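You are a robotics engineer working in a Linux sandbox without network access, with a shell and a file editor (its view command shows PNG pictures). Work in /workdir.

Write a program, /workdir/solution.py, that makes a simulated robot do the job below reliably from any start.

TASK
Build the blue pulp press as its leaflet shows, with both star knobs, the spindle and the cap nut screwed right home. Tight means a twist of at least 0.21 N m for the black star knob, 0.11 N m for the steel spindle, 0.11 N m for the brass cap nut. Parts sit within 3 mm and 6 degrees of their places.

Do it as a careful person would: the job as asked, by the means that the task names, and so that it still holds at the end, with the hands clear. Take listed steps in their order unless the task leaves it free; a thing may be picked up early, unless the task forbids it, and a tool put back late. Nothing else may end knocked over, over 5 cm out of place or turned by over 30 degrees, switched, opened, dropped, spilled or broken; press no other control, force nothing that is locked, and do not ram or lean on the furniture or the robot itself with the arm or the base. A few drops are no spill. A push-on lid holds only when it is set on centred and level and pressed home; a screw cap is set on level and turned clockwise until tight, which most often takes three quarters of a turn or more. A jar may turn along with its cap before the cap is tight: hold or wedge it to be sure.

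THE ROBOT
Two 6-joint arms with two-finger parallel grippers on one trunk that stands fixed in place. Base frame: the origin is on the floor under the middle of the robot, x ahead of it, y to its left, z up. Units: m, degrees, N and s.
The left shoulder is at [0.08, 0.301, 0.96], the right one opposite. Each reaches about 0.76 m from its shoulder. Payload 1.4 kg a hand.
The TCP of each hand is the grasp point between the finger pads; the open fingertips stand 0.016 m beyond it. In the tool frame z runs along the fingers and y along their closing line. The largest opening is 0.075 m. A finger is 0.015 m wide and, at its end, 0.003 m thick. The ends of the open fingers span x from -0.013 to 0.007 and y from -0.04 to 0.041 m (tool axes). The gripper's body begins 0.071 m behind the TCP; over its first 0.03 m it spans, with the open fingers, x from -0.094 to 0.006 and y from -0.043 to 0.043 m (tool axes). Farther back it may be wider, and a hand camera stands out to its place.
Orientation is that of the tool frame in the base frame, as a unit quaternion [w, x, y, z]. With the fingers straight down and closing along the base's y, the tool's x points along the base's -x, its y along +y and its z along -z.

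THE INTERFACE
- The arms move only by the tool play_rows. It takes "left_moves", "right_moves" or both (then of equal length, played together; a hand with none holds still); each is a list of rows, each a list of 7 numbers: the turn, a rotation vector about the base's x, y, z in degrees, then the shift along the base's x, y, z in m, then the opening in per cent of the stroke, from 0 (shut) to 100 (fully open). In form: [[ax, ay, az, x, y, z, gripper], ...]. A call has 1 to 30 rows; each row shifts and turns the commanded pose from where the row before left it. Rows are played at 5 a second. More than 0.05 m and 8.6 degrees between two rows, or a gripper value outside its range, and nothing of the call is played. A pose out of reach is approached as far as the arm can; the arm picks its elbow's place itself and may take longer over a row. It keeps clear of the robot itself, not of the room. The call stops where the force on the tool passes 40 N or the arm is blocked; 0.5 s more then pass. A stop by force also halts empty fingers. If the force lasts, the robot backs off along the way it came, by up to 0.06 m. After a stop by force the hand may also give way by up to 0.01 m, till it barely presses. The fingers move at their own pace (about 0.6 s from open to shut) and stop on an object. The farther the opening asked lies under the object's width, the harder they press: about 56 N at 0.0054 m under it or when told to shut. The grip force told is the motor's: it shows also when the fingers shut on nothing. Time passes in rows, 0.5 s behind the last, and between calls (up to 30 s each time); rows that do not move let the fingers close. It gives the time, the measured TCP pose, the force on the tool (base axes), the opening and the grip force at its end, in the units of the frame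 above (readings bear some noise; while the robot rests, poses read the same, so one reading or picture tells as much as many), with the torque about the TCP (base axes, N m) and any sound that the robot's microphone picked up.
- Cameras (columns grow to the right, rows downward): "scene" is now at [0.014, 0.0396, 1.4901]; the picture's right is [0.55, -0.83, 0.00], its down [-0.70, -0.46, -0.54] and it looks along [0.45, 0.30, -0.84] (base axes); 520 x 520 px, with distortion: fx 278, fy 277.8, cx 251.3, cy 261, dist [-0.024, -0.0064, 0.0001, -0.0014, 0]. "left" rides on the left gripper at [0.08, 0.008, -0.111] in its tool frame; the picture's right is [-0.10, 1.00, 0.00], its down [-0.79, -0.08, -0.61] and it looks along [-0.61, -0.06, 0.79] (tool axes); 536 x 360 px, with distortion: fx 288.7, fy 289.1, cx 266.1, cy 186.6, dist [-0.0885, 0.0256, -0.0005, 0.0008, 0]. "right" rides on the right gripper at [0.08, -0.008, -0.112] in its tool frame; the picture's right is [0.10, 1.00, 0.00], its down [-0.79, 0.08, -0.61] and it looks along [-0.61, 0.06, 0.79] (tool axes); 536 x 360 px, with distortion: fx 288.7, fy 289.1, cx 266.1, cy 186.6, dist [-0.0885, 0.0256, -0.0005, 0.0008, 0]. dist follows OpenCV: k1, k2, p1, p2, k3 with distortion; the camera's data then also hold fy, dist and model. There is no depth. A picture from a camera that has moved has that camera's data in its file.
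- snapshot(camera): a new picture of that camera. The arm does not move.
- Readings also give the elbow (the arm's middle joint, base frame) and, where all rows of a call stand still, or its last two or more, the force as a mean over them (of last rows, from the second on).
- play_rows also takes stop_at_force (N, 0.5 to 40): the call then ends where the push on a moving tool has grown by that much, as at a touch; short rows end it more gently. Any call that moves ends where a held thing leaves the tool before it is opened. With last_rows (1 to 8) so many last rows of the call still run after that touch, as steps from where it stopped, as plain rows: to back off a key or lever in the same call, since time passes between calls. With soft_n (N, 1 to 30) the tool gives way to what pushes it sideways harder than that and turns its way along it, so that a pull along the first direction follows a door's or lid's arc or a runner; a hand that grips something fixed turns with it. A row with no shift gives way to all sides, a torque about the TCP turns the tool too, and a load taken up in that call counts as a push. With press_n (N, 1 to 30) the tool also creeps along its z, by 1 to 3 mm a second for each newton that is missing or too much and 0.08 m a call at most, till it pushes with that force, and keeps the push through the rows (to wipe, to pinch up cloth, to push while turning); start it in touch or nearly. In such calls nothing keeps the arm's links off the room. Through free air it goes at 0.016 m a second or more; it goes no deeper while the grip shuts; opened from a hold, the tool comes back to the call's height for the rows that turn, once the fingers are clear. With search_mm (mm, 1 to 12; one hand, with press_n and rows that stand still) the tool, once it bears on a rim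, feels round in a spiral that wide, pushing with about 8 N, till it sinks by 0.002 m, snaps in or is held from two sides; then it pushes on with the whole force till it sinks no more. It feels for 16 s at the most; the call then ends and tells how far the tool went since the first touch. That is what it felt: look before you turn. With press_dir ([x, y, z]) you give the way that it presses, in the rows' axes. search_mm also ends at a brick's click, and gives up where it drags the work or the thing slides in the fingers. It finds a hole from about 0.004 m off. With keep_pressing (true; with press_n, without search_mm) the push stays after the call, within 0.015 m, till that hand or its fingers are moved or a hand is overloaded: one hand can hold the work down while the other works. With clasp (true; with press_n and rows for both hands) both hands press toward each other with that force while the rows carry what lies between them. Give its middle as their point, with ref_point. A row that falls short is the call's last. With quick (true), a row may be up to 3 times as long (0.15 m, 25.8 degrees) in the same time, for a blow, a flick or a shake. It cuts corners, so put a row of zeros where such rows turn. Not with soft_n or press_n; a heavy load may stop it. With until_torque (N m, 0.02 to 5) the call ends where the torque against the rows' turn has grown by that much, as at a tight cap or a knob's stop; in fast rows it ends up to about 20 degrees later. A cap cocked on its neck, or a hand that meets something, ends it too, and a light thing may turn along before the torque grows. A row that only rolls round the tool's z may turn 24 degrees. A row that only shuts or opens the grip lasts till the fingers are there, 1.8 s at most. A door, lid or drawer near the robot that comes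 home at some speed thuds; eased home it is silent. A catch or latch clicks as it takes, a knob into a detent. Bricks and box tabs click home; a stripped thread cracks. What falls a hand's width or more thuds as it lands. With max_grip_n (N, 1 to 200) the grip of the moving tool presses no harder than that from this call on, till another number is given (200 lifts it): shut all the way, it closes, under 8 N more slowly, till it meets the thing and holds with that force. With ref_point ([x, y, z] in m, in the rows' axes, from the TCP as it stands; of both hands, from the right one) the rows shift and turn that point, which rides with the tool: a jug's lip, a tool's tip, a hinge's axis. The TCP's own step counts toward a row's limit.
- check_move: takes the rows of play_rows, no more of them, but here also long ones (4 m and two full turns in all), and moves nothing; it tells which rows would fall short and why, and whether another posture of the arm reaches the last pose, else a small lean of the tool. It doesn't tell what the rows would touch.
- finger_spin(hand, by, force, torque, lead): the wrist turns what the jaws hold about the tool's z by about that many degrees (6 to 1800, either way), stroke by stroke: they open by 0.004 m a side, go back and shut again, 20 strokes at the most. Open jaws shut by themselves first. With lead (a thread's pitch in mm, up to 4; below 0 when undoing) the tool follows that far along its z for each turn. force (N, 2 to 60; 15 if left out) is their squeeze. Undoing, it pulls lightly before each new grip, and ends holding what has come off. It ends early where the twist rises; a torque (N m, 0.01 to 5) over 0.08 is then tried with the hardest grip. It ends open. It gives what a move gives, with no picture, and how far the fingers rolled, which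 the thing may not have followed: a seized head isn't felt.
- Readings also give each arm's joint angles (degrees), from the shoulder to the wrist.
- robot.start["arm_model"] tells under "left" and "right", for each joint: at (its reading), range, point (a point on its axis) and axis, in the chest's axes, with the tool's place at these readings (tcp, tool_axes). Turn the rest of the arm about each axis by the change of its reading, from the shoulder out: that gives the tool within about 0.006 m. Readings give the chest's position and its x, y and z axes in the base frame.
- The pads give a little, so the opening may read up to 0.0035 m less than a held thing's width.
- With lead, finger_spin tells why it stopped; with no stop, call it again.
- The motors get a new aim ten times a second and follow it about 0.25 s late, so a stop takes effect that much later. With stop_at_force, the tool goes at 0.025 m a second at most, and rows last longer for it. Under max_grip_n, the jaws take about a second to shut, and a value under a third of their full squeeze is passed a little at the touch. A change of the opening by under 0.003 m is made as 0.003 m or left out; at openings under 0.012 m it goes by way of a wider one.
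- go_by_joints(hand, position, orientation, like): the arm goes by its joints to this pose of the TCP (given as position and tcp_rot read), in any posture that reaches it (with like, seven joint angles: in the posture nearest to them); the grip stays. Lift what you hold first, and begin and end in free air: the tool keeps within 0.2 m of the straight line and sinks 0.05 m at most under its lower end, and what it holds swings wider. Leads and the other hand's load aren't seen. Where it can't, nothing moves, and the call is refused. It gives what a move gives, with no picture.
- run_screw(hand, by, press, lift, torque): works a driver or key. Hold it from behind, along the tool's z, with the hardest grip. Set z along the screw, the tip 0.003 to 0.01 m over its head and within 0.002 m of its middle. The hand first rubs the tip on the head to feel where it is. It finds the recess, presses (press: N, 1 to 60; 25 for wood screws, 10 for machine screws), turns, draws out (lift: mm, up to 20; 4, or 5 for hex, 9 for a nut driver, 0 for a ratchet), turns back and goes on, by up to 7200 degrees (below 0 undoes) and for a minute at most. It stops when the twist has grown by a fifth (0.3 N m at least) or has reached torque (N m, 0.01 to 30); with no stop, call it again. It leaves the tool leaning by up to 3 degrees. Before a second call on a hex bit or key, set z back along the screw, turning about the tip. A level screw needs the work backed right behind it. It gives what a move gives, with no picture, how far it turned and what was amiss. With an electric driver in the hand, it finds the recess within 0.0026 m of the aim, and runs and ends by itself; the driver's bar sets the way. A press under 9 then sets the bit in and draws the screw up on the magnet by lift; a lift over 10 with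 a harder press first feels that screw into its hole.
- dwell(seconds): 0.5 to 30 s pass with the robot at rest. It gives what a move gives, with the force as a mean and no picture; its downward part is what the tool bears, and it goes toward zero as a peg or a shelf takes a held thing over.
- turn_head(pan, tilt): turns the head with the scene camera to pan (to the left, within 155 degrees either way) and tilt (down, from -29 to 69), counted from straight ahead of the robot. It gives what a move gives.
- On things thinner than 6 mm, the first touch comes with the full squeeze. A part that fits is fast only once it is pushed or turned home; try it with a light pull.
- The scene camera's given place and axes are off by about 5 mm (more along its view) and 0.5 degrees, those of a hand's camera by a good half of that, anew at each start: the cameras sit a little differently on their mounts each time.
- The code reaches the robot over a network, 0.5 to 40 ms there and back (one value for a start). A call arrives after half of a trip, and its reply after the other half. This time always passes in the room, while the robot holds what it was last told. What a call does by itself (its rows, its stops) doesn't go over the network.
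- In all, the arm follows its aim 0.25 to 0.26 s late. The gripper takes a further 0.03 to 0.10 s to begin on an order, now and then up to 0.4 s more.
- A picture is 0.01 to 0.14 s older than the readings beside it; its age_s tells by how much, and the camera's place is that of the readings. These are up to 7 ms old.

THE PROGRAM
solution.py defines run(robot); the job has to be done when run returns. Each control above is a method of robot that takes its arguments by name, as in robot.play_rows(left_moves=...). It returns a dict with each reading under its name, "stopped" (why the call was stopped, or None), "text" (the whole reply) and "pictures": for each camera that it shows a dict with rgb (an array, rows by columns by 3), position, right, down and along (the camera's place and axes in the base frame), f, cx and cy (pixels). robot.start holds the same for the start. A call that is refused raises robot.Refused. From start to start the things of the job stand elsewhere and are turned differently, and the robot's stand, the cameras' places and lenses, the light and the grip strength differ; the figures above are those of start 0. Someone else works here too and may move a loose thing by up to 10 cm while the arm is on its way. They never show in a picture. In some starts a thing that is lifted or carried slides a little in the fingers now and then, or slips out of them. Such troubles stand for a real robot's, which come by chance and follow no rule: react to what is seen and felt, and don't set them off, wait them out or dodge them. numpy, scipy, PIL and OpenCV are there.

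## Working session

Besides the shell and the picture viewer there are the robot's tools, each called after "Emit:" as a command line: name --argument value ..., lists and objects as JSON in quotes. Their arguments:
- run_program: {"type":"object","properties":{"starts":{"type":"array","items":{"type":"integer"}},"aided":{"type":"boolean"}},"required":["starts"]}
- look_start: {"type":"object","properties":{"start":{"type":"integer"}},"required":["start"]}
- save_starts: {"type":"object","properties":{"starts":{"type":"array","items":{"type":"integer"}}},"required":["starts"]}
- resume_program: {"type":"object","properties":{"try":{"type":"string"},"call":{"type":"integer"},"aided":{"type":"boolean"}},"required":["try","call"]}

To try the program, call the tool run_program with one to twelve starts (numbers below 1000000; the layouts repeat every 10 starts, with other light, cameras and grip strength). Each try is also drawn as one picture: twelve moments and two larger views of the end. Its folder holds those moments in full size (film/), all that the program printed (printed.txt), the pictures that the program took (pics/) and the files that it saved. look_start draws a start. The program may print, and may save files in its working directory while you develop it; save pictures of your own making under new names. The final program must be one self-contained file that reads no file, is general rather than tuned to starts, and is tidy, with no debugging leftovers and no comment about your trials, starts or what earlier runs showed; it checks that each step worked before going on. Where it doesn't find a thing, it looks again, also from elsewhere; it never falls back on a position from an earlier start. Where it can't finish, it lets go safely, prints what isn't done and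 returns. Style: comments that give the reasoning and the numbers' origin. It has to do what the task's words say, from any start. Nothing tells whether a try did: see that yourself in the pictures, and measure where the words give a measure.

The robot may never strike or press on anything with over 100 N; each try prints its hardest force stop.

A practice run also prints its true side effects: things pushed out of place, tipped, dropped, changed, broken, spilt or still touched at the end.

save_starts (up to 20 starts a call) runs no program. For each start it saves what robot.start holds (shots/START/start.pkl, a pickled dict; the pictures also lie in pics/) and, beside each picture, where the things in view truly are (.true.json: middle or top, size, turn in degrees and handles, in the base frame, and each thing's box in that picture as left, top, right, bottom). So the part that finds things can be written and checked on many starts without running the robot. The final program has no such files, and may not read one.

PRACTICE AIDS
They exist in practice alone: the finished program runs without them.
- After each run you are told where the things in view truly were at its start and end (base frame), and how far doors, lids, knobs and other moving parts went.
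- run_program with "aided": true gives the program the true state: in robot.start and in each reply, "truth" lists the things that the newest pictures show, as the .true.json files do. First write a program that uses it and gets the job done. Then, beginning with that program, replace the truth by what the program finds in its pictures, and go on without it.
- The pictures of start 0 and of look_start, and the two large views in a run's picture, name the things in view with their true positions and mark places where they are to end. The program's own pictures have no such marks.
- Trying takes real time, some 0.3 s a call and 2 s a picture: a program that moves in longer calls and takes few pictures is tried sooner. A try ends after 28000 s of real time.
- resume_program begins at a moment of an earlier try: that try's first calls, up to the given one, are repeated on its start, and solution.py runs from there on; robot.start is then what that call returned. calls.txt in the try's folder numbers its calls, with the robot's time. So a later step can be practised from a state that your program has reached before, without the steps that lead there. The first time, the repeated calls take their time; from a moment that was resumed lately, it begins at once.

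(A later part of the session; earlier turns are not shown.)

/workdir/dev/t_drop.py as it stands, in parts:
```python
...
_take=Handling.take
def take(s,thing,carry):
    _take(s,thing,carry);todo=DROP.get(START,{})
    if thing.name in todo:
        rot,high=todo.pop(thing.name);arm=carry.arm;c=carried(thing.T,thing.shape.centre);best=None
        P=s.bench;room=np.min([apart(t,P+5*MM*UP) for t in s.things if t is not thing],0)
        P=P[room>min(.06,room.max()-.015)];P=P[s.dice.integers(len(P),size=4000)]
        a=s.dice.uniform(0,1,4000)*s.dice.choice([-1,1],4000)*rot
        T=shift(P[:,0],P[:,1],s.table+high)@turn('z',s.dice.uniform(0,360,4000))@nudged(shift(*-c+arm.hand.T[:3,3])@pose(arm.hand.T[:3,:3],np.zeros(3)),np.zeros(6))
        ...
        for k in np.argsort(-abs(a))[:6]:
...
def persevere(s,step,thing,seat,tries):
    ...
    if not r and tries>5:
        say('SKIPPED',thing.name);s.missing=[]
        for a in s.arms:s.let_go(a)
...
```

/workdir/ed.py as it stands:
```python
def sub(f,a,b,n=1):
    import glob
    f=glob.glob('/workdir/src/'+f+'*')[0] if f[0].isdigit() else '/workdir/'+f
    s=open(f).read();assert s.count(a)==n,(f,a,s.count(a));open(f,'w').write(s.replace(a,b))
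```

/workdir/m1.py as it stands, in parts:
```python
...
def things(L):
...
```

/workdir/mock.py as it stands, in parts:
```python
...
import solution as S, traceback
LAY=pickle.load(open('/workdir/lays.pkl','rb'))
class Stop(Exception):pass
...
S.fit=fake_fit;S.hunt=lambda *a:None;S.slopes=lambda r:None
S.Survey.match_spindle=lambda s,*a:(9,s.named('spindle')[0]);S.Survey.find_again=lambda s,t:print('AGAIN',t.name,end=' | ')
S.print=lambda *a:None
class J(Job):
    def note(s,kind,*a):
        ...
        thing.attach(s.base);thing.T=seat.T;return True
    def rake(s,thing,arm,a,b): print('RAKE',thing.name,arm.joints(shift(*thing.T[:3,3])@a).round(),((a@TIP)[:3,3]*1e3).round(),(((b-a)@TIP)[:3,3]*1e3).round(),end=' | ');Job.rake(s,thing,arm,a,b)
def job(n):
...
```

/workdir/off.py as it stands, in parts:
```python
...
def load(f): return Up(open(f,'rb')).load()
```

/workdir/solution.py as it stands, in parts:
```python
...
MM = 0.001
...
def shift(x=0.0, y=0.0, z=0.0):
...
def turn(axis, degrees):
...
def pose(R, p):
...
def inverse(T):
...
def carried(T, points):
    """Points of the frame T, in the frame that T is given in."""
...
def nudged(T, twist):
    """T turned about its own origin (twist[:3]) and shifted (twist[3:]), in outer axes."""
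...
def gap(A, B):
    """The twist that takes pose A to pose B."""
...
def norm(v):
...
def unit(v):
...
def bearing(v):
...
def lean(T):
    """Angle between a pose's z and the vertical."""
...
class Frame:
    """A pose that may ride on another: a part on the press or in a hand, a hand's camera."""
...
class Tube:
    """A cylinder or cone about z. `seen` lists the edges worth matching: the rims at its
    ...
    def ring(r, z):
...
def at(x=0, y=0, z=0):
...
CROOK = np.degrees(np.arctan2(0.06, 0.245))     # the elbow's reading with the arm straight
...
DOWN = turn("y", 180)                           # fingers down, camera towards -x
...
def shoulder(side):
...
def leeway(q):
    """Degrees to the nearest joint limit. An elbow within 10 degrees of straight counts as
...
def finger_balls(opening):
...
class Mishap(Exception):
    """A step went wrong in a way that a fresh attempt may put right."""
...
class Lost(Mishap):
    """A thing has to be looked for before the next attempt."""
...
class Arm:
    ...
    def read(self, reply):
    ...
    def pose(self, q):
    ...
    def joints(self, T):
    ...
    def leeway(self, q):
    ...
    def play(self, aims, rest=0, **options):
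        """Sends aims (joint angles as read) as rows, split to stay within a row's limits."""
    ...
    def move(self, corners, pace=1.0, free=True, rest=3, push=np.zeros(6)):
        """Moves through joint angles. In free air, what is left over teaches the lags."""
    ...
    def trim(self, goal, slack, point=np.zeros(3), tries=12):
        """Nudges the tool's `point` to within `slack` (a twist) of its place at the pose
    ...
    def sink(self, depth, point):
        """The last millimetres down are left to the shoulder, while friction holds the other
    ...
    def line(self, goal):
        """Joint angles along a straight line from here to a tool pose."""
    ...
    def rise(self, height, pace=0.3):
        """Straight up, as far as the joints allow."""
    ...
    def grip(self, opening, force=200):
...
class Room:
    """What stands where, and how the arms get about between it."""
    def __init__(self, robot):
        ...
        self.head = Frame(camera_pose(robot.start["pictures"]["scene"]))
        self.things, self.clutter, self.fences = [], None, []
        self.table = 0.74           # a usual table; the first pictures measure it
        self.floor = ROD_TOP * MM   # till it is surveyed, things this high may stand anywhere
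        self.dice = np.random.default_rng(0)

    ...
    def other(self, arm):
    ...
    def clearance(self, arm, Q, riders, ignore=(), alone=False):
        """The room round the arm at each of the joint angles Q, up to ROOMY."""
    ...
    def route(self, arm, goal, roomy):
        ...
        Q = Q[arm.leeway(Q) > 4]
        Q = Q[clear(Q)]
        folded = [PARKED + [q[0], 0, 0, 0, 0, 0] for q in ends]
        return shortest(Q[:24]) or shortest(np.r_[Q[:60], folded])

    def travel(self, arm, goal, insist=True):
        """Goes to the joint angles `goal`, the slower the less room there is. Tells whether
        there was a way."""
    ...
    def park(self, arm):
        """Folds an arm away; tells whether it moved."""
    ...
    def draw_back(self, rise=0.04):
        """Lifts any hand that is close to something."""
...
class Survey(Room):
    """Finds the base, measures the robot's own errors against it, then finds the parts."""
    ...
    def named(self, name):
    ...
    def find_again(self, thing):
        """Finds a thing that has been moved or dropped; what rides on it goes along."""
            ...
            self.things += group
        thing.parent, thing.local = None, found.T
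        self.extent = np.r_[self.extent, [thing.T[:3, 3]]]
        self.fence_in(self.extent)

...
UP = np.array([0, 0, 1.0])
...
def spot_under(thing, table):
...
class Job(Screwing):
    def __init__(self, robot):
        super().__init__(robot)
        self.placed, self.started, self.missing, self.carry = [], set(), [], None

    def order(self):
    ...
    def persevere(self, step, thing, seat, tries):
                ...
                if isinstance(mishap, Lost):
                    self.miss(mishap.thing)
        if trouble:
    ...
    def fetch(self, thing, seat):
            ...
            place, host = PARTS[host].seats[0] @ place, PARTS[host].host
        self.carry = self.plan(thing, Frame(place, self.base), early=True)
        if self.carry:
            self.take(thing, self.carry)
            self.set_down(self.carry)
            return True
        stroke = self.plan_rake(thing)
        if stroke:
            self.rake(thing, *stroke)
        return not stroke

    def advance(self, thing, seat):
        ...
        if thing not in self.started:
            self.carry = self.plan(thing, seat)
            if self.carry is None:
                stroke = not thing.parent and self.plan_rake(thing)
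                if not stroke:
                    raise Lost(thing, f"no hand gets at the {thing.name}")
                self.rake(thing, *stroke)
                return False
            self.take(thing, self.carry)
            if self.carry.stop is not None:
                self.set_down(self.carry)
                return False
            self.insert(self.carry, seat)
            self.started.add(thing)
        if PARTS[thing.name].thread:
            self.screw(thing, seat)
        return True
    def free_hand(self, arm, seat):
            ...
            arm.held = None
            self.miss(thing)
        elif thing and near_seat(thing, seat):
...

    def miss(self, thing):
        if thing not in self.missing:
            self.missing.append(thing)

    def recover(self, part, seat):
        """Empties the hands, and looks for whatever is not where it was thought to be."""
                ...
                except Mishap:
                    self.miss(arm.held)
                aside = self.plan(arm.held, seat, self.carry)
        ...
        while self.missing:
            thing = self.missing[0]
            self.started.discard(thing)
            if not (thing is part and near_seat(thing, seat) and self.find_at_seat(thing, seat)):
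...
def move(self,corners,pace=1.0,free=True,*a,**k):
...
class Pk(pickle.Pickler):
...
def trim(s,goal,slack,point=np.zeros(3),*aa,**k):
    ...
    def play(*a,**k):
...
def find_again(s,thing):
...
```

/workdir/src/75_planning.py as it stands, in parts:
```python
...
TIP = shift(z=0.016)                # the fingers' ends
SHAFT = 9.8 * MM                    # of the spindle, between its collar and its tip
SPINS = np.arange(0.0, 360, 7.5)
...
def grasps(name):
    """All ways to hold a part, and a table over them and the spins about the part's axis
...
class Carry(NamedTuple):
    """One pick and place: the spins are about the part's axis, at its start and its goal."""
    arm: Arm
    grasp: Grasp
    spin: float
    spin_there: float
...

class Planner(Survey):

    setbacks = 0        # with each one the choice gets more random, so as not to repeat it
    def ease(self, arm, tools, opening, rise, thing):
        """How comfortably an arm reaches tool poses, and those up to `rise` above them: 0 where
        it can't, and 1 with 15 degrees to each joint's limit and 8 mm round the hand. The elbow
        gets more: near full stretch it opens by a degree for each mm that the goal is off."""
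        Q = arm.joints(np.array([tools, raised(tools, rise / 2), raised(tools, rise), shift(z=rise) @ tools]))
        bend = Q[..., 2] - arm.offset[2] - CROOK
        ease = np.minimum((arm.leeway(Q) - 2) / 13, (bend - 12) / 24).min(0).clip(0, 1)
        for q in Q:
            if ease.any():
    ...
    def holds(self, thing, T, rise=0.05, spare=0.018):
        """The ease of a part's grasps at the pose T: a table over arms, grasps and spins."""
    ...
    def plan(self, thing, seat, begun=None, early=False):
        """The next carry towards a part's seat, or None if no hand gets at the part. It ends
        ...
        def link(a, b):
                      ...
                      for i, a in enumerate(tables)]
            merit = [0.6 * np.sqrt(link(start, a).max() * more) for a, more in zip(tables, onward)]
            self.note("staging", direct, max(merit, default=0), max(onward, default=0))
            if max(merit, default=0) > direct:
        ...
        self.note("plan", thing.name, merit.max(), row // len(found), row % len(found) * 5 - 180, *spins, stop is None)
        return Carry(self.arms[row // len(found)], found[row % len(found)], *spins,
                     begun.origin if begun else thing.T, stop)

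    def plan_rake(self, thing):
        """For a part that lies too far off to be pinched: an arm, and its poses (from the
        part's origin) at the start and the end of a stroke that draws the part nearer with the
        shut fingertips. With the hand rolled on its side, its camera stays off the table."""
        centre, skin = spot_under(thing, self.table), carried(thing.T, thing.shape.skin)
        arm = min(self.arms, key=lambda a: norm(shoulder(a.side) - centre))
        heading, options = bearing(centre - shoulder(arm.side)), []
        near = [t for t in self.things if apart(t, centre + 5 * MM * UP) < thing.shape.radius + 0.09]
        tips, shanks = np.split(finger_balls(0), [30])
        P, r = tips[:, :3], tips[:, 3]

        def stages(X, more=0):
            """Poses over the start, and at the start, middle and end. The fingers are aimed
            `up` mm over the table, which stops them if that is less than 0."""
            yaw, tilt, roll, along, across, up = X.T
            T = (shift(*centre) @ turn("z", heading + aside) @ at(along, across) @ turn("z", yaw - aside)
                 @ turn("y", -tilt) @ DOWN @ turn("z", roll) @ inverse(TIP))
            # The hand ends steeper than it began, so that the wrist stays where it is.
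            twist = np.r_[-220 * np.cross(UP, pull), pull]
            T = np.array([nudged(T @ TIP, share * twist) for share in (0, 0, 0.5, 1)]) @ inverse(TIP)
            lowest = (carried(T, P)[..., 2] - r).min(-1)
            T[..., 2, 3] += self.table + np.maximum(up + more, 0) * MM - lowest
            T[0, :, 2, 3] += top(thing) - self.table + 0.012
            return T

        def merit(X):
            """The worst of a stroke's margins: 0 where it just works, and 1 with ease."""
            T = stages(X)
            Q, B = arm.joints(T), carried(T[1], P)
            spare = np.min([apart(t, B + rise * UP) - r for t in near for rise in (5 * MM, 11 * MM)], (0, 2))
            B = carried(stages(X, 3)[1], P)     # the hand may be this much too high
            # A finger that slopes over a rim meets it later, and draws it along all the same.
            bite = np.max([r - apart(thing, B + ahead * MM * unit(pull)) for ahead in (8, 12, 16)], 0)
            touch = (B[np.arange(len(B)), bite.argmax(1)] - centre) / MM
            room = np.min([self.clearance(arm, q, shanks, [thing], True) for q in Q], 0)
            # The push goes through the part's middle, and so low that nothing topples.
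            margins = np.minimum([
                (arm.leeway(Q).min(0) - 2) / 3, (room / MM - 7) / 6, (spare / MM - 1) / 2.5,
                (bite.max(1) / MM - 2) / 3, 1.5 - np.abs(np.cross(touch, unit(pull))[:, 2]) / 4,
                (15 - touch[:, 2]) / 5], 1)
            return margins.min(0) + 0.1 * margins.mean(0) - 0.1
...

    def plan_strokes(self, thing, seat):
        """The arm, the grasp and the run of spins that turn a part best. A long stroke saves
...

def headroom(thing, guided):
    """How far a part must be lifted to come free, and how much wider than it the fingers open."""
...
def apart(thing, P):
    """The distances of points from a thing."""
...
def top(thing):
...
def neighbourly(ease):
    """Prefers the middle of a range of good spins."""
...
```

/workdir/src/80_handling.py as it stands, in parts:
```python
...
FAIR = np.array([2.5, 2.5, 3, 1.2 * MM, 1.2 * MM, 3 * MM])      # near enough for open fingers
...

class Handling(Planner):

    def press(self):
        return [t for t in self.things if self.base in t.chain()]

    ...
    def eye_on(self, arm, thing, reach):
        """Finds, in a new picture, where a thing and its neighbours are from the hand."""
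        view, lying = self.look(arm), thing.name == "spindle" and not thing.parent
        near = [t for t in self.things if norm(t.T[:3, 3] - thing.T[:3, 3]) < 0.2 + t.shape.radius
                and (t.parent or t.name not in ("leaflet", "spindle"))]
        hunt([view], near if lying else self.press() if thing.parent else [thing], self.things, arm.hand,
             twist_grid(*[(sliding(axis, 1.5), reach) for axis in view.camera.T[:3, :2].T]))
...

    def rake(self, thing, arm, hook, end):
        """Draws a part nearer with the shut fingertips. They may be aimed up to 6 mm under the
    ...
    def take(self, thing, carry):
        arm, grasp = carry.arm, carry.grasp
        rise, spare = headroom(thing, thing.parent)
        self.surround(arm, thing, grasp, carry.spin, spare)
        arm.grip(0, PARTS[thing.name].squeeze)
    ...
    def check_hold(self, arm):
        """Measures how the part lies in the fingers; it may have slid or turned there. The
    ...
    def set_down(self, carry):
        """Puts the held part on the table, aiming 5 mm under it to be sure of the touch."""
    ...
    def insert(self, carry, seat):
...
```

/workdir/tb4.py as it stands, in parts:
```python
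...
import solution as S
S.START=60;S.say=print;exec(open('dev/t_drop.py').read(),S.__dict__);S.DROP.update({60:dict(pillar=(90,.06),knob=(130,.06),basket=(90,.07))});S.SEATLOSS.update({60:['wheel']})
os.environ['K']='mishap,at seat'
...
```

View /tmp/t.png

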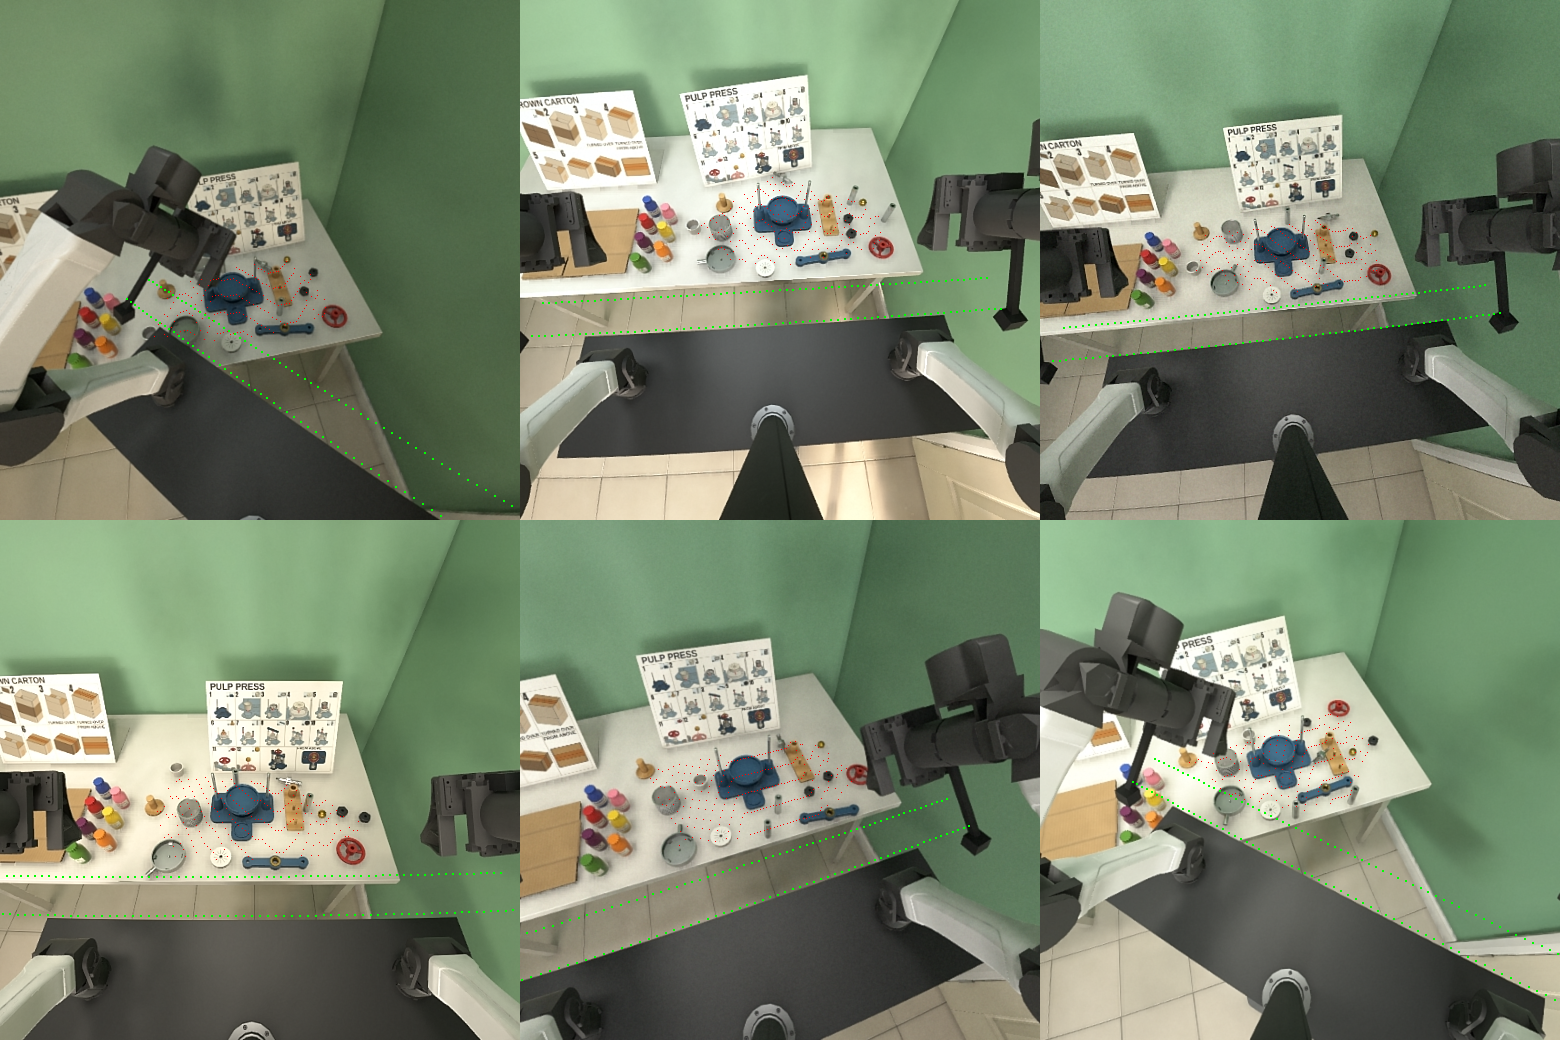

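```bash
cd /workdir && cat > /tmp/e2.py <<'EOF'
import sys;sys.path.insert(0,'/workdir')
from ed import sub
sub('60','''        Q = Q[clear(Q)]
''','''        Q = Q[clear(Q)]
        if arm.held and len(Q):
            # A part may slip at any time, so detours over the table come first.
            spots = carried(arm.pose(Q) @ arm.held.local, arm.held.shape.centre)[:, :2]
            Q = Q[np.argsort(cdist(spots, self.bench[:, :2]).min(1) > 0.015, kind="stable")]
''')
sub('60','''        self.things, self.clutter, self.fences = [], None, []
''','''        self.things, self.clutter, self.fences = [], None, []
        self.bench = None           # points where there is sure to be table
''')
s=open('/workdir/src/75_planning.py').read()
a=s.index('    def plan_rake(self, thing):');b=s.index('    def plan_strokes(')
new='''    def plan_rake(self, thing):
        """The best pull for a part that lies too far off to be pinched, or None. Where the
        fingertips only just get behind it, a pillar in the fingers adds 50 mm to them."""
        arm = min(self.arms, key=lambda a: norm(shoulder(a.side) - thing.T[:3, 3]))
        options, tilts = list(self.pulls(thing, arm)), []
        for pillar in self.named("pillar"):
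            if pillar is thing or pillar.parent or any(margin > 0.6 for margin, _, _ in options):
                continue
            ease = neighbourly(self.holds(pillar, pillar.T)[self.arms.index(arm)])
            row, column = np.unravel_index(ease.argmax(), ease.shape)
            if ease.any() and row not in tilts:
                tilts.append(row)
                spin = SPINS[column]
                hoe = Carry(pillar, arm, grasps("pillar")[0][row], spin, spin, pillar.T, pillar.T)
                options += self.pulls(thing, arm, hoe)
        return max(options, key=lambda option: min(option[0], 0.7) + option[1])[2] if options else None

    def pulls(self, thing, arm, hoe=None):
        """Pulls in various directions that would work, each with its worst margin and the
        worth of its outcome."""
        centre, skin = spot_under(thing, self.table), carried(thing.T, thing.shape.skin)
        heading = bearing(centre - shoulder(arm.side))
        near = [t for t in self.things if apart(t, centre + 5 * MM * UP) < thing.shape.radius + 0.09
                and not (hoe and t is hoe.thing)]
        hook, girth, (tips, shanks) = TIP, 0, np.split(finger_balls(0), [30])
        if hoe:
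            held = inverse(hoe.grasp.tool(hoe.spin))
            hook, girth = shift(*carried(held, FOOT)), hoe.grasp.width / 2
            tips = np.concatenate([Tube.ring(girth - 2 * MM, z * MM)[0][::2] for z in (2, 7, 13, 20, 28)])
            tips, shanks = np.c_[carried(held, tips), np.full(len(tips), 2 * MM)], finger_balls(2 * girth)
        P, r = tips[:, :3], tips[:, 3]

        def stages(X, more=0):
            """Tool poses over the start, and at the start, middle and end. The hook is aimed
            `up` mm over the table, which stops it if that is less than 0."""
            yaw, tilt, roll, along, across, up = X.T
            T = (shift(*centre) @ turn("z", heading + aside) @ at(along, across)
                 @ turn("z", yaw - aside) @ turn("y", -tilt) @ DOWN @ turn("z", roll))
            # The hand ends steeper than it began, so that the wrist stays where it is.
            twist = np.r_[-220 * np.cross(UP, pull), pull]
            T = np.array([nudged(T, share * twist) for share in (0, 0, 0.5, 1)]) @ inverse(hook)
            lowest = (carried(T, P)[..., 2] - r).min(-1)
            T[..., 2, 3] += self.table + np.maximum(up + more, 0) * MM - lowest
            T[0, :, 2, 3] += top(thing) - self.table + 0.012
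            return T

        def merit(X):
            """The worst of a pull's margins: 0 where it just works, and 1 with ease."""
            T = stages(X)
            Q, B = arm.joints(T), carried(T[1], P)
            spare = np.min([apart(t, B + rise * MM * UP) - r for t in near for rise in (5, 11)], (0, 2))
            B = carried(stages(X, 3)[1], P)     # the hand may be this much too high
            # A hook that slopes over a rim meets it later, and draws it along all the same.
            bite = np.max([r - apart(thing, B + ahead * MM * unit(pull)) for ahead in (8, 13, 18)], 0)
            touch = (B[np.arange(len(B)), bite.argmax(1)] - centre) / MM
            others = [thing] + ([hoe.thing] if hoe else [])
            room = np.min([self.clearance(arm, q, shanks, others, True) for q in Q], 0)
            # The push goes through the part's middle, and so low that nothing topples.
            margins = np.minimum([
                1.3 * supple(arm, Q).min(0), (room / MM - 7) / 8, (spare / MM - 1) / 5,
                (bite.max(1) / MM - 2) / 3, 1.5 - np.abs(np.cross(touch, unit(pull))[:, 2]) / 4,
                (15 - touch[:, 2]) / 5], 1)
            return margins.min(0) + 0.1 * margins.mean(0) - 0.1

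        reach, wide = (thing.shape.radius + girth) / MM + 8, girth / MM + 10
        for aside in range(-60, 61, 20):
            # The pull is as long as it takes to make the part easy to pinch, if it gets so far.
            pulls = -np.outer(np.arange(0.02, 0.091, 0.01), turn("z", heading + aside)[:3, 0])
            free = [all(apart(t, skin + pull).min() > 0 for t in near if t is not thing) for pull in pulls]
            pulls = pulls[np.cumprod(free) > 0][1:]
            if len(pulls) == 0:
                continue
            eased = np.minimum([self.holds(thing, shift(*pull - 0.01 * unit(pull)) @ thing.T).max()
                                for pull in pulls], 0.4)
            chosen = np.argmax(eased - 2 * norm(pulls))
            pull = pulls[chosen]
            for side in (-1, 1):
                # Random pulls first; then the best are varied, by less and less. With the hand
                # rolled to one side, its body stays off the table.
                low, high = np.array([[-50, 25, 57 * side - 58, -reach, -wide, -3],
                                      [50, 80, 57 * side + 58, reach, wide, 9]])
                X = self.dice.uniform(low, high, (12000, 6))
                T = stages(X)[:2]
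                ends = carried(T[1], hook[:3, 3])
                X = X[(arm.leeway(arm.joints(T)).min(0) > 0) & (apart(thing, ends) > girth + 2 * MM)
                      & (apart(thing, ends + 13 * MM * unit(pull)) < girth + 2 * MM)][:600]
                for scatter in np.geomspace(0.07, 0.01, 12) if len(X) else ():
                    best = X[np.argsort(-merit(X))[:25]]
                    varied = self.dice.normal(self.dice.choice(best, 200), scatter * (high - low))
                    X = np.r_[best, varied.clip(low, high)]
                if len(X) and (margin := merit(X[:1])[0]) > 0:
                    self.note("rake", bool(hoe), aside, margin, norm(pull), eased[chosen], X[0].round().tolist())
                    path = shift(*-thing.T[:3, 3]) @ at(z=2 * min(X[0, 5], 0)) @ stages(X[:1])[1::2, 0]
                    yield margin, 1.5 * eased[chosen] - abs(aside) / 300, Pull(arm, hoe, *(path @ hook))

'''
open('/workdir/src/75_planning.py','w').write(s[:a]+new+s[b:])
sub('75','''    arm: Arm
    grasp: Grasp
''','''    thing: Thing
    arm: Arm
    grasp: Grasp
''')
sub('75','''class Planner(Survey):
''','''class Pull(NamedTuple):
    """A stroke that draws a part nearer, with the shut fingertips or with a pillar's foot."""
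    arm: Arm
    hoe: Carry              # the pillar's, or None
    start: np.ndarray       # poses of the hook, counted from the part's origin
    end: np.ndarray


class Planner(Survey):
''')
sub('75','''SHAFT = 9.8''','''FOOT = np.array([0, 0, 10 * MM])    # where a pillar meets a part that it is to draw along
SHAFT = 9.8''')
sub('75','''        it can't, and 1 with 15 degrees to each joint's limit and 8 mm round the hand. The elbow
        gets more: near full stretch it opens by a degree for each mm that the goal is off."""
''','''        it can't, and 1 with supple joints and 8 mm round the hand."""
''')
sub('75','''        bend = Q[..., 2] - arm.offset[2] - CROOK
        ease = np.minimum((arm.leeway(Q) - 2) / 13, (bend - 12) / 24).min(0).clip(0, 1)
''','''        ease = supple(arm, Q).min(0).clip(0, 1)
''')
sub('75','''def headroom(thing, guided):''','''def supple(arm, Q):
    """0 where a joint is at the end of its use, and 1 with 15 degrees to each limit. The elbow
    gets more: near full stretch it opens by a degree for each mm that the goal is off."""
    return np.minimum((arm.leeway(Q) - 2) / 13, (Q[..., 2] - arm.offset[2] - CROOK - 12) / 24)


def headroom(thing, guided):''')
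sub('75','''        return Carry(self.arms[row // len(found)], found[row % len(found)], *spins,''','''        return Carry(thing, self.arms[row // len(found)], found[row % len(found)], *spins,''')
sub('75','''            merit = [0.6 * np.sqrt(link(start, a).max() * more) for a, more in zip(tables, onward)]
''','''            # A part that is in the hand has to be put down, even where nothing comes of it.
            merit = [0.6 * np.sqrt(link(start, a).max() * (more + 0.01 * bool(begun)))
                     for a, more in zip(tables, onward)]
''')
s=open('/workdir/src/80_handling.py').read()
a=s.index('    def rake(self');b=s.index('        rise, spare = headroom(thing, thing.parent)\n        self.surround')
new='''    def rake(self, thing, pull):
        """Draws a part nearer. The hook may be aimed up to 6 mm under the table, so as to
        slide on it for sure; at full stretch the soft arm makes 1 N of that."""
        arm, hoe, start, end = pull
        self.park(self.other(arm))
        self.draw_back()
        if hoe:
            self.take(hoe)
        else:
            arm.grip(0)
            arm.play([], 3)
        tip, clear = carried(hoe.thing.local, FOOT) if hoe else TIP[:3, 3], top(thing) - self.table + 0.016
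        tool = lambda hook, rise=0: shift(*thing.T[:3, 3] + rise * UP) @ hook @ shift(*-tip)
        self.travel(arm, arm.joints(tool(start, clear)))
        for reach in (6, 2):
            self.eye_on(arm, thing, reach)
            if arm.leeway(arm.joints(np.array([tool(start), tool(start, clear)]))).min() < 0:
                raise Mishap(f"the {thing.name} lies farther off than it seemed")
            arm.trim(tool(start, clear), FAIR, tip, 5)
        arm.move(arm.line(tool(start, 0.014)), 0.2)
        arm.trim(tool(start, 0.014), FAIR, tip, 4)
        arm.sink(carried(arm.hand.T, tip)[2] - carried(tool(start), tip)[2], tip)
        self.note("hooked", gap(arm.hand.T @ shift(*tip), tool(start) @ shift(*tip)))
        twist = gap(start, end)
        arm.move(arm.joints(tool(nudged(start, np.outer(np.linspace(0.1, 1, 10), twist)))), 0.2, free=False)
        self.note("raked", gap(arm.hand.T @ shift(*tip), tool(end) @ shift(*tip)))
        drawn = twist[3:] * [1, 1, 0]
        thing.T = shift(*drawn) @ thing.T
        self.miss(thing)
        arm.move(arm.line(shift(*-4 * MM * unit(drawn)) @ arm.hand.T), 0.2, free=False)
        arm.rise(clear + 0.02)
        if hoe:
            self.check_hold(arm)
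            self.set_down(hoe)
        self.find_again(thing)

    def take(self, carry):
        self.carry = carry
        thing, arm, grasp = carry[:3]
'''
open('/workdir/src/80_handling.py','w').write(s[:a]+new+s[b:])
sub('80','''        near = [t for t in self.things if norm(t.T[:3, 3] - thing.T[:3, 3]) < 0.2 + t.shape.radius
                and (t.parent or t.name not in ("leaflet", "spindle"))]
''','''        near = [t for t in self.things if norm(t.T[:3, 3] - thing.T[:3, 3]) < 0.2 + t.shape.radius
                and t is not arm.held and (t.parent or t.name not in ("leaflet", "spindle"))]
''')
sub('80','''class Handling(Planner):
''','''class Handling(Planner):

    carry = None        # the one that was begun last
''')
sub('90','''        self.placed, self.started, self.missing, self.carry = [], set(), [], None
''','''        self.placed, self.started = [], set()
''')
sub('90','''        self.carry = self.plan(thing, Frame(place, self.base), early=True)
        if self.carry:
            self.take(thing, self.carry)
            self.set_down(self.carry)
            return True
        stroke = self.plan_rake(thing)
        if stroke:
            self.rake(thing, *stroke)
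        return not stroke
''','''        carry = self.plan(thing, Frame(place, self.base), early=True)
        if carry:
            self.take(carry)
            self.set_down(carry)
            return True
        pull = self.plan_rake(thing)
        if pull:
            self.rake(thing, pull)
        return not pull
''')
sub('90','''            self.carry = self.plan(thing, seat)
            if self.carry is None:
                stroke = not thing.parent and self.plan_rake(thing)
                if not stroke:
                    raise Lost(thing, f"no hand gets at the {thing.name}")
                self.rake(thing, *stroke)
                return False
            self.take(thing, self.carry)
            if self.carry.stop is not None:
                self.set_down(self.carry)
                return False
            self.insert(self.carry, seat)
''','''            carry = self.plan(thing, seat)
            if carry is None:
                pull = not thing.parent and self.plan_rake(thing)
                if not pull:
                    raise Lost(thing, f"no hand gets at the {thing.name}")
                self.rake(thing, pull)
                return False
            self.take(carry)
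            if carry.stop is not None:
                self.set_down(carry)
                return False
            self.insert(carry, seat)
''')
sub('90','''    def miss(self, thing):
        if thing not in self.missing:
            self.missing.append(thing)

''','')
sub('90','''                self.started.add(thing)
            self.missing.pop(0)
''','''                self.started.add(thing)
            self.missing.discard(thing)
''')
sub('90','''            thing = self.missing[0]
''','''            thing = min(self.missing, key=self.things.index)
''')
sub('90','self.miss(mishap.thing)','self.missing.add(mishap.thing)')
sub('90','self.miss(thing)','self.missing.add(thing)')
sub('90','self.miss(arm.held)','self.missing.add(arm.held)')
sub('80','self.miss(thing)','self.missing.add(thing)')
sub('60','''        self.bench = None ''','''        self.missing = set()        # things that are not where they are thought to be
        self.bench = None ''')
sub('70','''        thing.parent, thing.local = None, found.T
''','''        thing.parent, thing.local = None, found.T
        self.missing.discard(thing)
''')
sub('dev/t_drop.py','''def take(s,thing,carry):
    _take(s,thing,carry);todo''','''def take(s,carry):
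    thing=carry.thing;_take(s,carry);todo''')
sub('dev/t_drop.py','s.missing=[]','s.missing=set()')
sub('mock.py','''    def rake(s,thing,arm,a,b): print('RAKE',thing.name,arm.joints(shift(*thing.T[:3,3])@a).round(),((a@TIP)[:3,3]*1e3).round(),(((b-a)@TIP)[:3,3]*1e3).round(),end=' | ');Job.rake(s,thing,arm,a,b)''',
'''    def rake(s,thing,p): print('RAKE',thing.name,bool(p.hoe),(p.start[:3,3]*1e3).round(),((p.end-p.start)[:3,3]*1e3).round(),end=' | ');Job.rake(s,thing,p)''')
sub('mock.py',"S.Survey.find_again=lambda s,t:print('AGAIN',t.name,end=' | ')","S.Survey.find_again=lambda s,t:(s.missing.discard(t),print('AGAIN',t.name,end=' | '))")
EOF
python3 /tmp/e2.py && cat > rk11.py <<'EOF'
from off import *
import solution as S
S.Room.note=lambda s,*a:print('  ',*[round(x,2) if isinstance(x,float) else x for x in a])
for run,name in [a.split(':') for a in sys.argv[1:]]:
    s=load(f'runs/{run}/log.pkl')['s'];s.missing=set();t=s.named(name)[0];t0=time.time()
    p=s.plan_rake(t);print(run,name,'cpu',round(time.time()-t0))
    if p:print(bool(p.hoe),p.hoe and (p.hoe.thing.T[:3,3],grasps('pillar')[0].index(p.hoe.grasp) if 0 else 180-lean(p.hoe.grasp.unspun)),(p.start[:3,3]*1e3).round(),((p.end-p.start)[:3,3]*1e3).round())
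EOF
python3 rk11.py 026_start82:spindle 026_start89:wheel
```

```text
   rake False -60 0.1 0.03 0.0 [2.0, 59.0, 99.0, 37.0, -6.0, 7.0]
   rake True -60 1.0 0.03 0.0 [32.0, 67.0, -58.0, 32.0, -6.0, -3.0]
   rake True -60 1.0 0.03 0.0 [7.0, 57.0, 92.0, 33.0, -4.0, -2.0]
   rake True -40 0.79 0.03 0.0 [36.0, 64.0, -38.0, 28.0, -12.0, 0.0]
   rake True -40 1.0 0.03 0.0 [-7.0, 48.0, 95.0, 29.0, -11.0, -3.0]
   rake True -20 0.44 0.03 0.0 [46.0, 70.0, -52.0, 27.0, -11.0, -2.0]
   rake True -20 0.75 0.03 0.0 [10.0, 61.0, 98.0, 27.0, -11.0, 3.0]
   rake True 0 0.11 0.09 0.39 [34.0, 69.0, -37.0, 28.0, -12.0, -3.0]
   rake True 0 0.24 0.09 0.39 [-3.0, 54.0, 87.0, 26.0, -13.0, -0.0]
   rake True 40 0.22 0.06 0.39 [12.0, 58.0, -72.0, 54.0, 4.0, 8.0]
   rake True 40 0.26 0.06 0.39 [-28.0, 54.0, 71.0, 52.0, 11.0, 2.0]
   rake True 60 0.34 0.05 0.37 [6.0, 53.0, -49.0, 27.0, 13.0, -1.0]
   rake True 60 0.23 0.05 0.37 [16.0, 58.0, 109.0, 42.0, 4.0, -1.0]
026_start82 spindle cpu 80
True (array([ 0.62, -0.32,  0.73]), np.float64(30.0)) [  4. -40.  -2.] [-86. -27.   0.]
   rake False 40 0.41 0.08 0.4 [9.0, 62.0, 70.0, -20.0, -7.0, 1.0]
   rake False 60 0.22 0.03 0.0 [34.0, 58.0, -73.0, -21.0, -2.0, 1.0]
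   rake False 60 0.37 0.03 0.0 [3.0, 59.0, 64.0, -23.0, -2.0, 1.0]
   rake True -60 0.44 0.08 0.4 [22.0, 57.0, -91.0, 55.0, -7.0, -2.0]
   rake True -60 0.61 0.08 0.4 [9.0, 59.0, 69.0, 54.0, -8.0, -1.0]
   rake True -40 0.51 0.07 0.4 [22.0, 57.0, -79.0, 32.0, -4.0, 6.0]
   rake True -40 0.29 0.07 0.4 [9.0, 52.0, 111.0, 27.0, -4.0, 8.0]
   rake True -20 0.62 0.07 0.4 [25.0, 60.0, -73.0, 26.0, -7.0, 6.0]
   rake True -20 0.31 0.07 0.4 [13.0, 66.0, 66.0, 38.0, 2.0, 4.0]
   rake True 0 0.54 0.07 0.4 [26.0, 64.0, -89.0, 26.0, -8.0, 7.0]
   rake True 0 0.19 0.07 0.4 [16.0, 57.0, 114.0, 26.0, 2.0, 9.0]
   rake True 20 0.11 0.06 0.39 [-13.0, 54.0, -111.0, 27.0, 0.0, 9.0]
   rake True 20 0.17 0.06 0.39 [20.0, 50.0, 81.0, -27.0, 8.0, 2.0]
   rake True 40 0.29 0.08 0.4 [-9.0, 51.0, -115.0, 26.0, 3.0, 8.0]
   rake True 40 0.4 0.08 0.4 [24.0, 61.0, 99.0, 27.0, 10.0, 6.0]
   rake True 60 0.74 0.03 0.0 [-9.0, 58.0, -99.0, 51.0, 6.0, 0.0]
   rake True 60 0.4 0.03 0.0 [-3.0, 50.0, 43.0, 27.0, 8.0, 8.0]
026_start89 wheel cpu 53
True (array([0.33, 0.17, 0.73]), np.float64(25.0)) [ 21. -18.  19.] [-63.  30.   0.]
```

```bash
cd /workdir && cat > /tmp/e3.py <<'EOF'
import sys;sys.path.insert(0,'/workdir')
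from ed import sub
s=open('/workdir/src/75_planning.py').read()
a=s.index('    def plan_rake(self, thing):');b=s.index('    def plan_strokes(')
new='''    def plan_rake(self, thing):
        """The best pull for a part that lies too far off to be pinched, or None. Where the
        fingertips only just get behind it, a pillar in the fingers adds 50 mm to them."""
        arm = min(self.arms, key=lambda a: norm(shoulder(a.side) - thing.T[:3, 3]))
        hoes, best = [], (-np.inf, None)
        for pillar in self.named("pillar"):
            ease = neighbourly(self.holds(pillar, pillar.T)[self.arms.index(arm)])
            row, column = np.unravel_index(ease.argmax(), ease.shape)
            if ease.any() and pillar is not thing and not pillar.parent:
                grasp, spin = grasps("pillar")[0][row], SPINS[column]
                hoes.append((ease.max(), Carry(pillar, arm, grasp, spin, spin, pillar.T, pillar.T)))
        hoes = [None] + [hoe for _, hoe in sorted(hoes, key=lambda option: option[0])[-1:]]
        for (worth, draw), hoe, side in itertools.product(self.draws(thing, arm), hoes, (-1, 1)):
            worth -= 0.1 * bool(hoe)
            if worth + 0.7 > best[0]:
                margin, pull = self.pull(thing, arm, hoe, draw, side)
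                if margin > 0 and worth + min(margin, 0.7) > best[0]:
                    best = worth + min(margin, 0.7), pull
        return best[1]

    def draws(self, thing, arm):
        """Ways in which a part could be drawn over the table, the worthiest first. Each is as
        long as it takes to make the part easy to pinch, if nothing is in the way so far."""
        heading, found = bearing(thing.T[:3, 3] - shoulder(arm.side)), []
        skin, others = carried(thing.T, thing.shape.skin), [t for t in self.things if t is not thing]
        for aside in range(-60, 61, 20):
            ways = -np.outer(np.arange(0.02, 0.091, 0.01), turn("z", heading + aside)[:3, 0])
            free = [all(apart(t, skin + way).min() > 0 for t in others) for way in ways]
            ways = ways[np.cumprod(free) > 0][1:]
            if len(ways):
                # The hook's first 10 mm go through the air.
                eased = [self.holds(thing, shift(*way - 0.01 * unit(way)) @ thing.T).max() for way in ways]
                worth = 2 * np.minimum(eased, 0.4) - 3 * norm(ways) - abs(aside) / 300
                found.append((worth.max(), ways[worth.argmax()]))
        return sorted(found, key=lambda option: -option[0])

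    def pull(self, thing, arm, hoe, draw, side):
        """The best pull along `draw` and the worst of its margins: 0 where it just works, and 1
        with ease. The hand is rolled to one `side`, so that its body stays off the table."""
        centre, spared = spot_under(thing, self.table), [hoe.thing] if hoe else []
        outward = bearing(centre - shoulder(arm.side))
        near = [t for t in self.things
                if t not in spared and apart(t, centre + 5 * MM * UP) < thing.shape.radius + 0.09]
        hook, girth, (tips, shanks) = TIP, 0, np.split(finger_balls(0), [30])
        if hoe:
            held = inverse(hoe.grasp.tool(hoe.spin))
            hook, girth = shift(*carried(held, FOOT)), hoe.grasp.width / 2
            tips = np.concatenate([Tube.ring(girth - 2 * MM, z * MM)[0][::2] for z in (2, 7, 13, 20, 28)])
            tips, shanks = np.c_[carried(held, tips), np.full(len(tips), 2 * MM)], finger_balls(2 * girth)
        P, r = tips[:, :3], tips[:, 3]

        def stages(X, more=0):
            """Tool poses over the start, and at the start, middle and end. The hook is aimed
            `up` mm over the table, which stops it if that is less than 0."""
            yaw, tilt, roll, along, across, up = X.T
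            T = shift(*centre) @ turn("z", bearing(-draw)) @ at(along, across)
            T[:, :3, :3] = (turn("z", outward + yaw) @ turn("y", -tilt) @ DOWN @ turn("z", roll))[:, :3, :3]
            # The hand ends steeper than it began, so that the wrist stays where it is.
            twist = np.r_[-220 * np.cross(UP, draw), draw]
            T = np.array([nudged(T, share * twist) for share in (0, 0, 0.5, 1)]) @ inverse(hook)
            lowest = (carried(T, P)[..., 2] - r).min(-1)
            T[..., 2, 3] += self.table + np.maximum(up + more, 0) * MM - lowest
            T[0, :, 2, 3] += top(thing) - self.table + 0.012
            return T

        def merit(X):
            T = stages(X)
            Q, B = arm.joints(T), carried(T[1], P)
            spare = np.min([apart(t, B + rise * MM * UP) - r for t in near for rise in (5, 11)], (0, 2))
            B = carried(stages(X, 3)[1], P)     # the hand may be this much too high
            # A hook that slopes over a rim meets it later, and draws it along all the same.
            bite = np.max([r - apart(thing, B + ahead * MM * unit(draw)) for ahead in (8, 13, 18)], 0)
            touch = (B[np.arange(len(B)), bite.argmax(1)] - centre) / MM
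            room = np.min([self.clearance(arm, q, shanks, spared + [thing], True) for q in Q], 0)
            # The push goes through the part's middle, and so low that nothing topples.
            margins = np.minimum([
                1.3 * supple(arm, Q).min(0), (room / MM - 7) / 8, (spare / MM - 1) / 5,
                (bite.max(1) / MM - 2) / 3, 1.5 - np.abs(np.cross(touch, unit(draw))[:, 2]) / 4,
                (15 - touch[:, 2]) / 5], 1)
            self.margins = margins
            return margins.min(0) + 0.1 * margins.mean(0) - 0.1

        # Random pulls first; then the best are varied, by less and less.
        reach, wide = (thing.shape.radius + girth) / MM + 8, girth / MM + 10
        low, high = np.array([[-50, 25, 57 * side - 58, -reach, -wide, -3],
                              [50, 80, 57 * side + 58, reach, wide, 9]])
        X = self.dice.uniform(low, high, (12000, 6))
        T = stages(X)[:2]
        ends = carried(T[1], hook[:3, 3])
        X = X[(arm.leeway(arm.joints(T)).min(0) > 0) & (apart(thing, ends) > girth + 2 * MM)
              & (apart(thing, ends + 13 * MM * unit(draw)) < girth + 2 * MM)][:600]
        if len(X) == 0:
            return 0, None
        for scatter in np.geomspace(0.07, 0.01, 14):
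            best = X[np.argsort(-merit(X))[:25]]
            varied = self.dice.normal(self.dice.choice(best, 200), scatter * (high - low))
            X = np.r_[best, varied.clip(low, high)]
        path = shift(*-thing.T[:3, 3]) @ at(z=2 * min(X[0, 5], 0)) @ stages(X[:1])[1::2, 0]
        self.note("rake", bool(hoe), merit(X[:1])[0], (draw * 1e3).round().tolist(), X[0].round().tolist(), self.margins.T.round(2))
        return merit(X[:1])[0], Pull(arm, hoe, *(path @ hook))

'''
open('/workdir/src/75_planning.py','w').write(s[:a]+new+s[b:])
EOF
python3 /tmp/e3.py; python3 rk11.py 026_start82:spindle 026_start89:wheel
```

```text
   rake False -1.24 [-75.0, -27.0, -0.0] [48.0, 61.0, -46.0, 27.0, -1.0, -3.0] [[-1.16  0.72 -0.55  1.    0.67  0.87]]
   rake False -1.25 [-75.0, -27.0, -0.0] [21.0, 57.0, 95.0, 29.0, -4.0, 6.0] [[-1.16  1.   -0.83  1.    0.97 -0.01]]
   rake True 0.07 [-75.0, -27.0, -0.0] [33.0, 67.0, -23.0, 26.0, -8.0, 5.0] [[0.5  0.6  0.13 1.   0.13 0.14]]
   rake True 0.2 [-75.0, -27.0, -0.0] [3.0, 51.0, 93.0, 25.0, -13.0, -0.0] [[0.39 1.   0.25 1.   0.26 0.33]]
   rake False -0.63 [-54.0, -45.0, -0.0] [36.0, 61.0, -47.0, -8.0, -9.0, 7.0] [[ 0.16  0.04 -0.53  1.   -0.51  0.02]]
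   rake False -0.88 [-54.0, -45.0, -0.0] [6.0, 54.0, 96.0, -8.0, -9.0, 6.0] [[ 0.67 -0.69 -0.79  1.    0.49 -0.05]]
   rake True -0.24 [-54.0, -45.0, -0.0] [34.0, 71.0, -40.0, 31.0, -8.0, -0.0] [[ 1.    0.39 -0.18  1.    0.15 -0.08]]
   rake True -0.21 [-54.0, -45.0, -0.0] [2.0, 55.0, 73.0, 27.0, -13.0, -1.0] [[ 0.01  0.42 -0.13  1.   -0.13  0.03]]
   rake False -0.28 [-30.0, -52.0, -0.0] [37.0, 53.0, -37.0, -30.0, 10.0, 9.0] [[ 0.09  0.37 -0.18 -0.18  0.11 -0.18]]
   rake False -0.44 [-30.0, -52.0, -0.0] [7.0, 53.0, 93.0, -13.0, 10.0, 8.0] [[ 1.   -0.3  -0.34  0.16  0.1  -0.33]]
   rake True 0.48 [-30.0, -52.0, -0.0] [13.0, 56.0, -55.0, 53.0, 13.0, -2.0] [[0.54 0.59 0.78 0.56 1.   0.51]]
   rake True 0.29 [-30.0, -52.0, -0.0] [-29.0, 56.0, 72.0, 52.0, 2.0, 8.0] [[0.37 0.56 0.33 1.   1.   0.35]]
   rake False -0.85 [-9.0, -49.0, -0.0] [-10.0, 60.0, -56.0, 20.0, 8.0, 2.0] [[-0.56 -0.74 -0.03  1.   -0.51  0.41]]
   rake False -0.92 [-9.0, -49.0, -0.0] [-36.0, 59.0, 73.0, 25.0, 9.0, 8.0] [[-0.42 -0.79  0.88  1.   -0.76 -0.81]]
   rake True 0.41 [-9.0, -49.0, -0.0] [6.0, 53.0, -49.0, 34.0, 10.0, -2.0] [[0.69 0.76 0.48 0.56 1.   0.45]]
   rake True 0.38 [-9.0, -49.0, -0.0] [17.0, 63.0, 97.0, 43.0, 3.0, -3.0] [[1.   0.94 0.43 1.   0.41 0.41]]
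026_start82 spindle cpu 70
True (array([ 0.54, -0.42,  0.73]), np.float64(25.0)) [-9. 17. -5.] [-30. -52.   0.]
   rake False -0.1 [-70.0, 6.0, -0.0] [-11.0, 50.0, -89.0, -25.0, 6.0, 3.0] [[-0.02 -0.03 -0.03 -0.01  1.    1.  ]]
   rake False -0.17 [-70.0, 6.0, -0.0] [9.0, 55.0, 43.0, -21.0, -6.0, 3.0] [[ 0.06 -0.09  0.54 -0.09  0.22  1.  ]]
   rake True 0.27 [-70.0, 6.0, -0.0] [4.0, 53.0, -83.0, 26.0, 11.0, 7.0] [[0.32 0.62 0.33 1.   0.33 0.33]]
   rake True 0.47 [-70.0, 6.0, -0.0] [5.0, 65.0, 39.0, 27.0, -7.0, 7.0] [[0.56 0.75 0.51 1.   0.51 0.53]]
   rake False -0.21 [-58.0, -15.0, -0.0] [35.0, 50.0, -68.0, -27.0, -1.0, 3.0] [[-0.03 -0.12 -0.09 -0.12  0.05  1.  ]]
   rake False -0.09 [-58.0, -15.0, -0.0] [-1.0, 46.0, 81.0, -27.0, -3.0, 2.0] [[ 0.02 -0.02 -0.    0.01  0.84  1.  ]]
   rake True 0.5 [-58.0, -15.0, -0.0] [-6.0, 57.0, -98.0, 28.0, 5.0, 6.0] [[0.6  1.   0.52 1.   1.   0.59]]
   rake True 0.19 [-58.0, -15.0, -0.0] [-31.0, 53.0, 79.0, 26.0, 7.0, 9.0] [[0.38 0.68 0.24 1.   0.53 0.25]]
   rake False -0.14 [-63.0, 30.0, -0.0] [-6.0, 49.0, -81.0, -27.0, 8.0, 3.0] [[ 0.01 -0.07 -0.05 -0.05  0.87  1.  ]]
   rake False -0.19 [-63.0, 30.0, -0.0] [7.0, 50.0, 67.0, -23.0, -8.0, 3.0] [[ 0.05 -0.07 -0.   -0.11 -0.05  1.  ]]
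   rake True 0.57 [-63.0, 30.0, -0.0] [33.0, 66.0, -77.0, 48.0, -4.0, 1.0] [[0.6  0.62 0.61 0.62 0.8  1.  ]]
   rake True 0.56 [-63.0, 30.0, -0.0] [0.0, 61.0, 69.0, 28.0, -7.0, 6.0] [[0.86 1.   0.59 1.   0.8  0.58]]
   rake False -0.1 [-49.0, 50.0, -0.0] [-4.0, 50.0, -84.0, -26.0, 2.0, 2.0] [[ 0.03 -0.02 -0.03  0.01  0.65  1.  ]]
   rake False -0.43 [-49.0, 50.0, -0.0] [25.0, 67.0, 57.0, -24.0, -5.0, 3.0] [[-0.03 -0.33  0.14 -0.32 -0.3   1.  ]]
   rake True 0.61 [-49.0, 50.0, -0.0] [39.0, 65.0, -59.0, 28.0, -4.0, 7.0] [[0.78 0.73 0.63 1.   1.   0.65]]
   rake True 0.76 [-49.0, 50.0, -0.0] [-3.0, 65.0, 69.0, 52.0, -5.0, -1.0] [[0.77 0.77 1.   1.   0.9  1.  ]]
   rake False -0.08 [-66.0, -46.0, -0.0] [34.0, 54.0, -66.0, -21.0, -1.0, 3.0] [[ 0.06 -0.02  0.56 -0.02  0.48  1.  ]]
   rake False 0.42 [-66.0, -46.0, -0.0] [12.0, 62.0, 73.0, -20.0, -3.0, 1.0] [[0.51 0.53 0.45 0.46 1.   1.  ]]
   rake False -0.16 [-34.0, 73.0, -0.0] [-2.0, 50.0, -83.0, -30.0, -1.0, 3.0] [[-0.04 -0.07 -0.07 -0.05 -0.02  1.  ]]
   rake False -0.58 [-34.0, 73.0, -0.0] [-27.0, 57.0, 26.0, -28.0, -6.0, 4.0] [[-0.44 -0.39  0.03 -0.39 -0.47  1.  ]]
026_start89 wheel cpu 44
True (array([0.45, 0.05, 0.73]), np.float64(25.0)) [ 34. -40.  11.] [-49.  50.   0.]
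```

```bash
cd /workdir && python3 - <<'EOF'
from ed import sub
sub('75','(15 - touch[:, 2]) / 5], 1)','(19 - touch[:, 2]) / 5], 1)')
EOF
python3 rk11.py 026_start82:spindle | grep -v False; N=spindle,wheel K=mishap,staging,plan python3 mock.py 2 9
```

```text
   rake True 0.29 [-75.0, -27.0, -0.0] [34.0, 66.0, -38.0, 30.0, -8.0, 4.0] [[0.69 0.65 0.34 1.   0.39 0.37]]
   rake True 0.38 [-75.0, -27.0, -0.0] [5.0, 53.0, 95.0, 26.0, -10.0, 6.0] [[0.6  1.   0.45 1.   0.42 0.42]]
   rake True 0.17 [-54.0, -45.0, -0.0] [4.0, 55.0, -70.0, 37.0, -3.0, 9.0] [[0.3  0.65 0.22 0.29 1.   0.23]]
   rake True 0.0 [-54.0, -45.0, -0.0] [5.0, 61.0, 103.0, 33.0, -7.0, 6.0] [[1.   0.74 0.05 1.   0.24 0.15]]
   rake True 0.72 [-30.0, -52.0, -0.0] [5.0, 63.0, -35.0, 55.0, 11.0, 3.0] [[0.76 0.75 0.74 1.   1.   0.84]]
026_start82 spindle cpu 54
True (array([ 0.54, -0.42,  0.73]), np.float64(25.0)) [-6. 17.  2.] [-30. -52.  -0.]
layout 2
RAKE spindle True [-8. 15.  4.] [-36. -60.  -0.] | AGAIN spindle | sta 0.3 0.36 0.78 | pla spindle 0.47 1 -40 187.5 180.0 False | pla spindle 0.76 1 60 7.5 90.0 True | pla wheel 0.95 1 45 22.5 225.0 True |   t 449 calls 203 pics 38 cpu 76
layout 9
RAKE wheel True [ 26. -11.  22.] [-60.   5.  -0.] | AGAIN wheel | sta -1 0.42 1.0 | pla wheel 0.5 0 55 7.5 307.5 False | sta 0.0 0.43 0.78 | pla spindle 0.69 0 185 172.5 157.5 False | pla spindle 0.74 0 65 15.0 22.5 True | pla wheel 1.0 0 25 22.5 217.5 True |   t 467 calls 215 pics 41 cpu 53
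```

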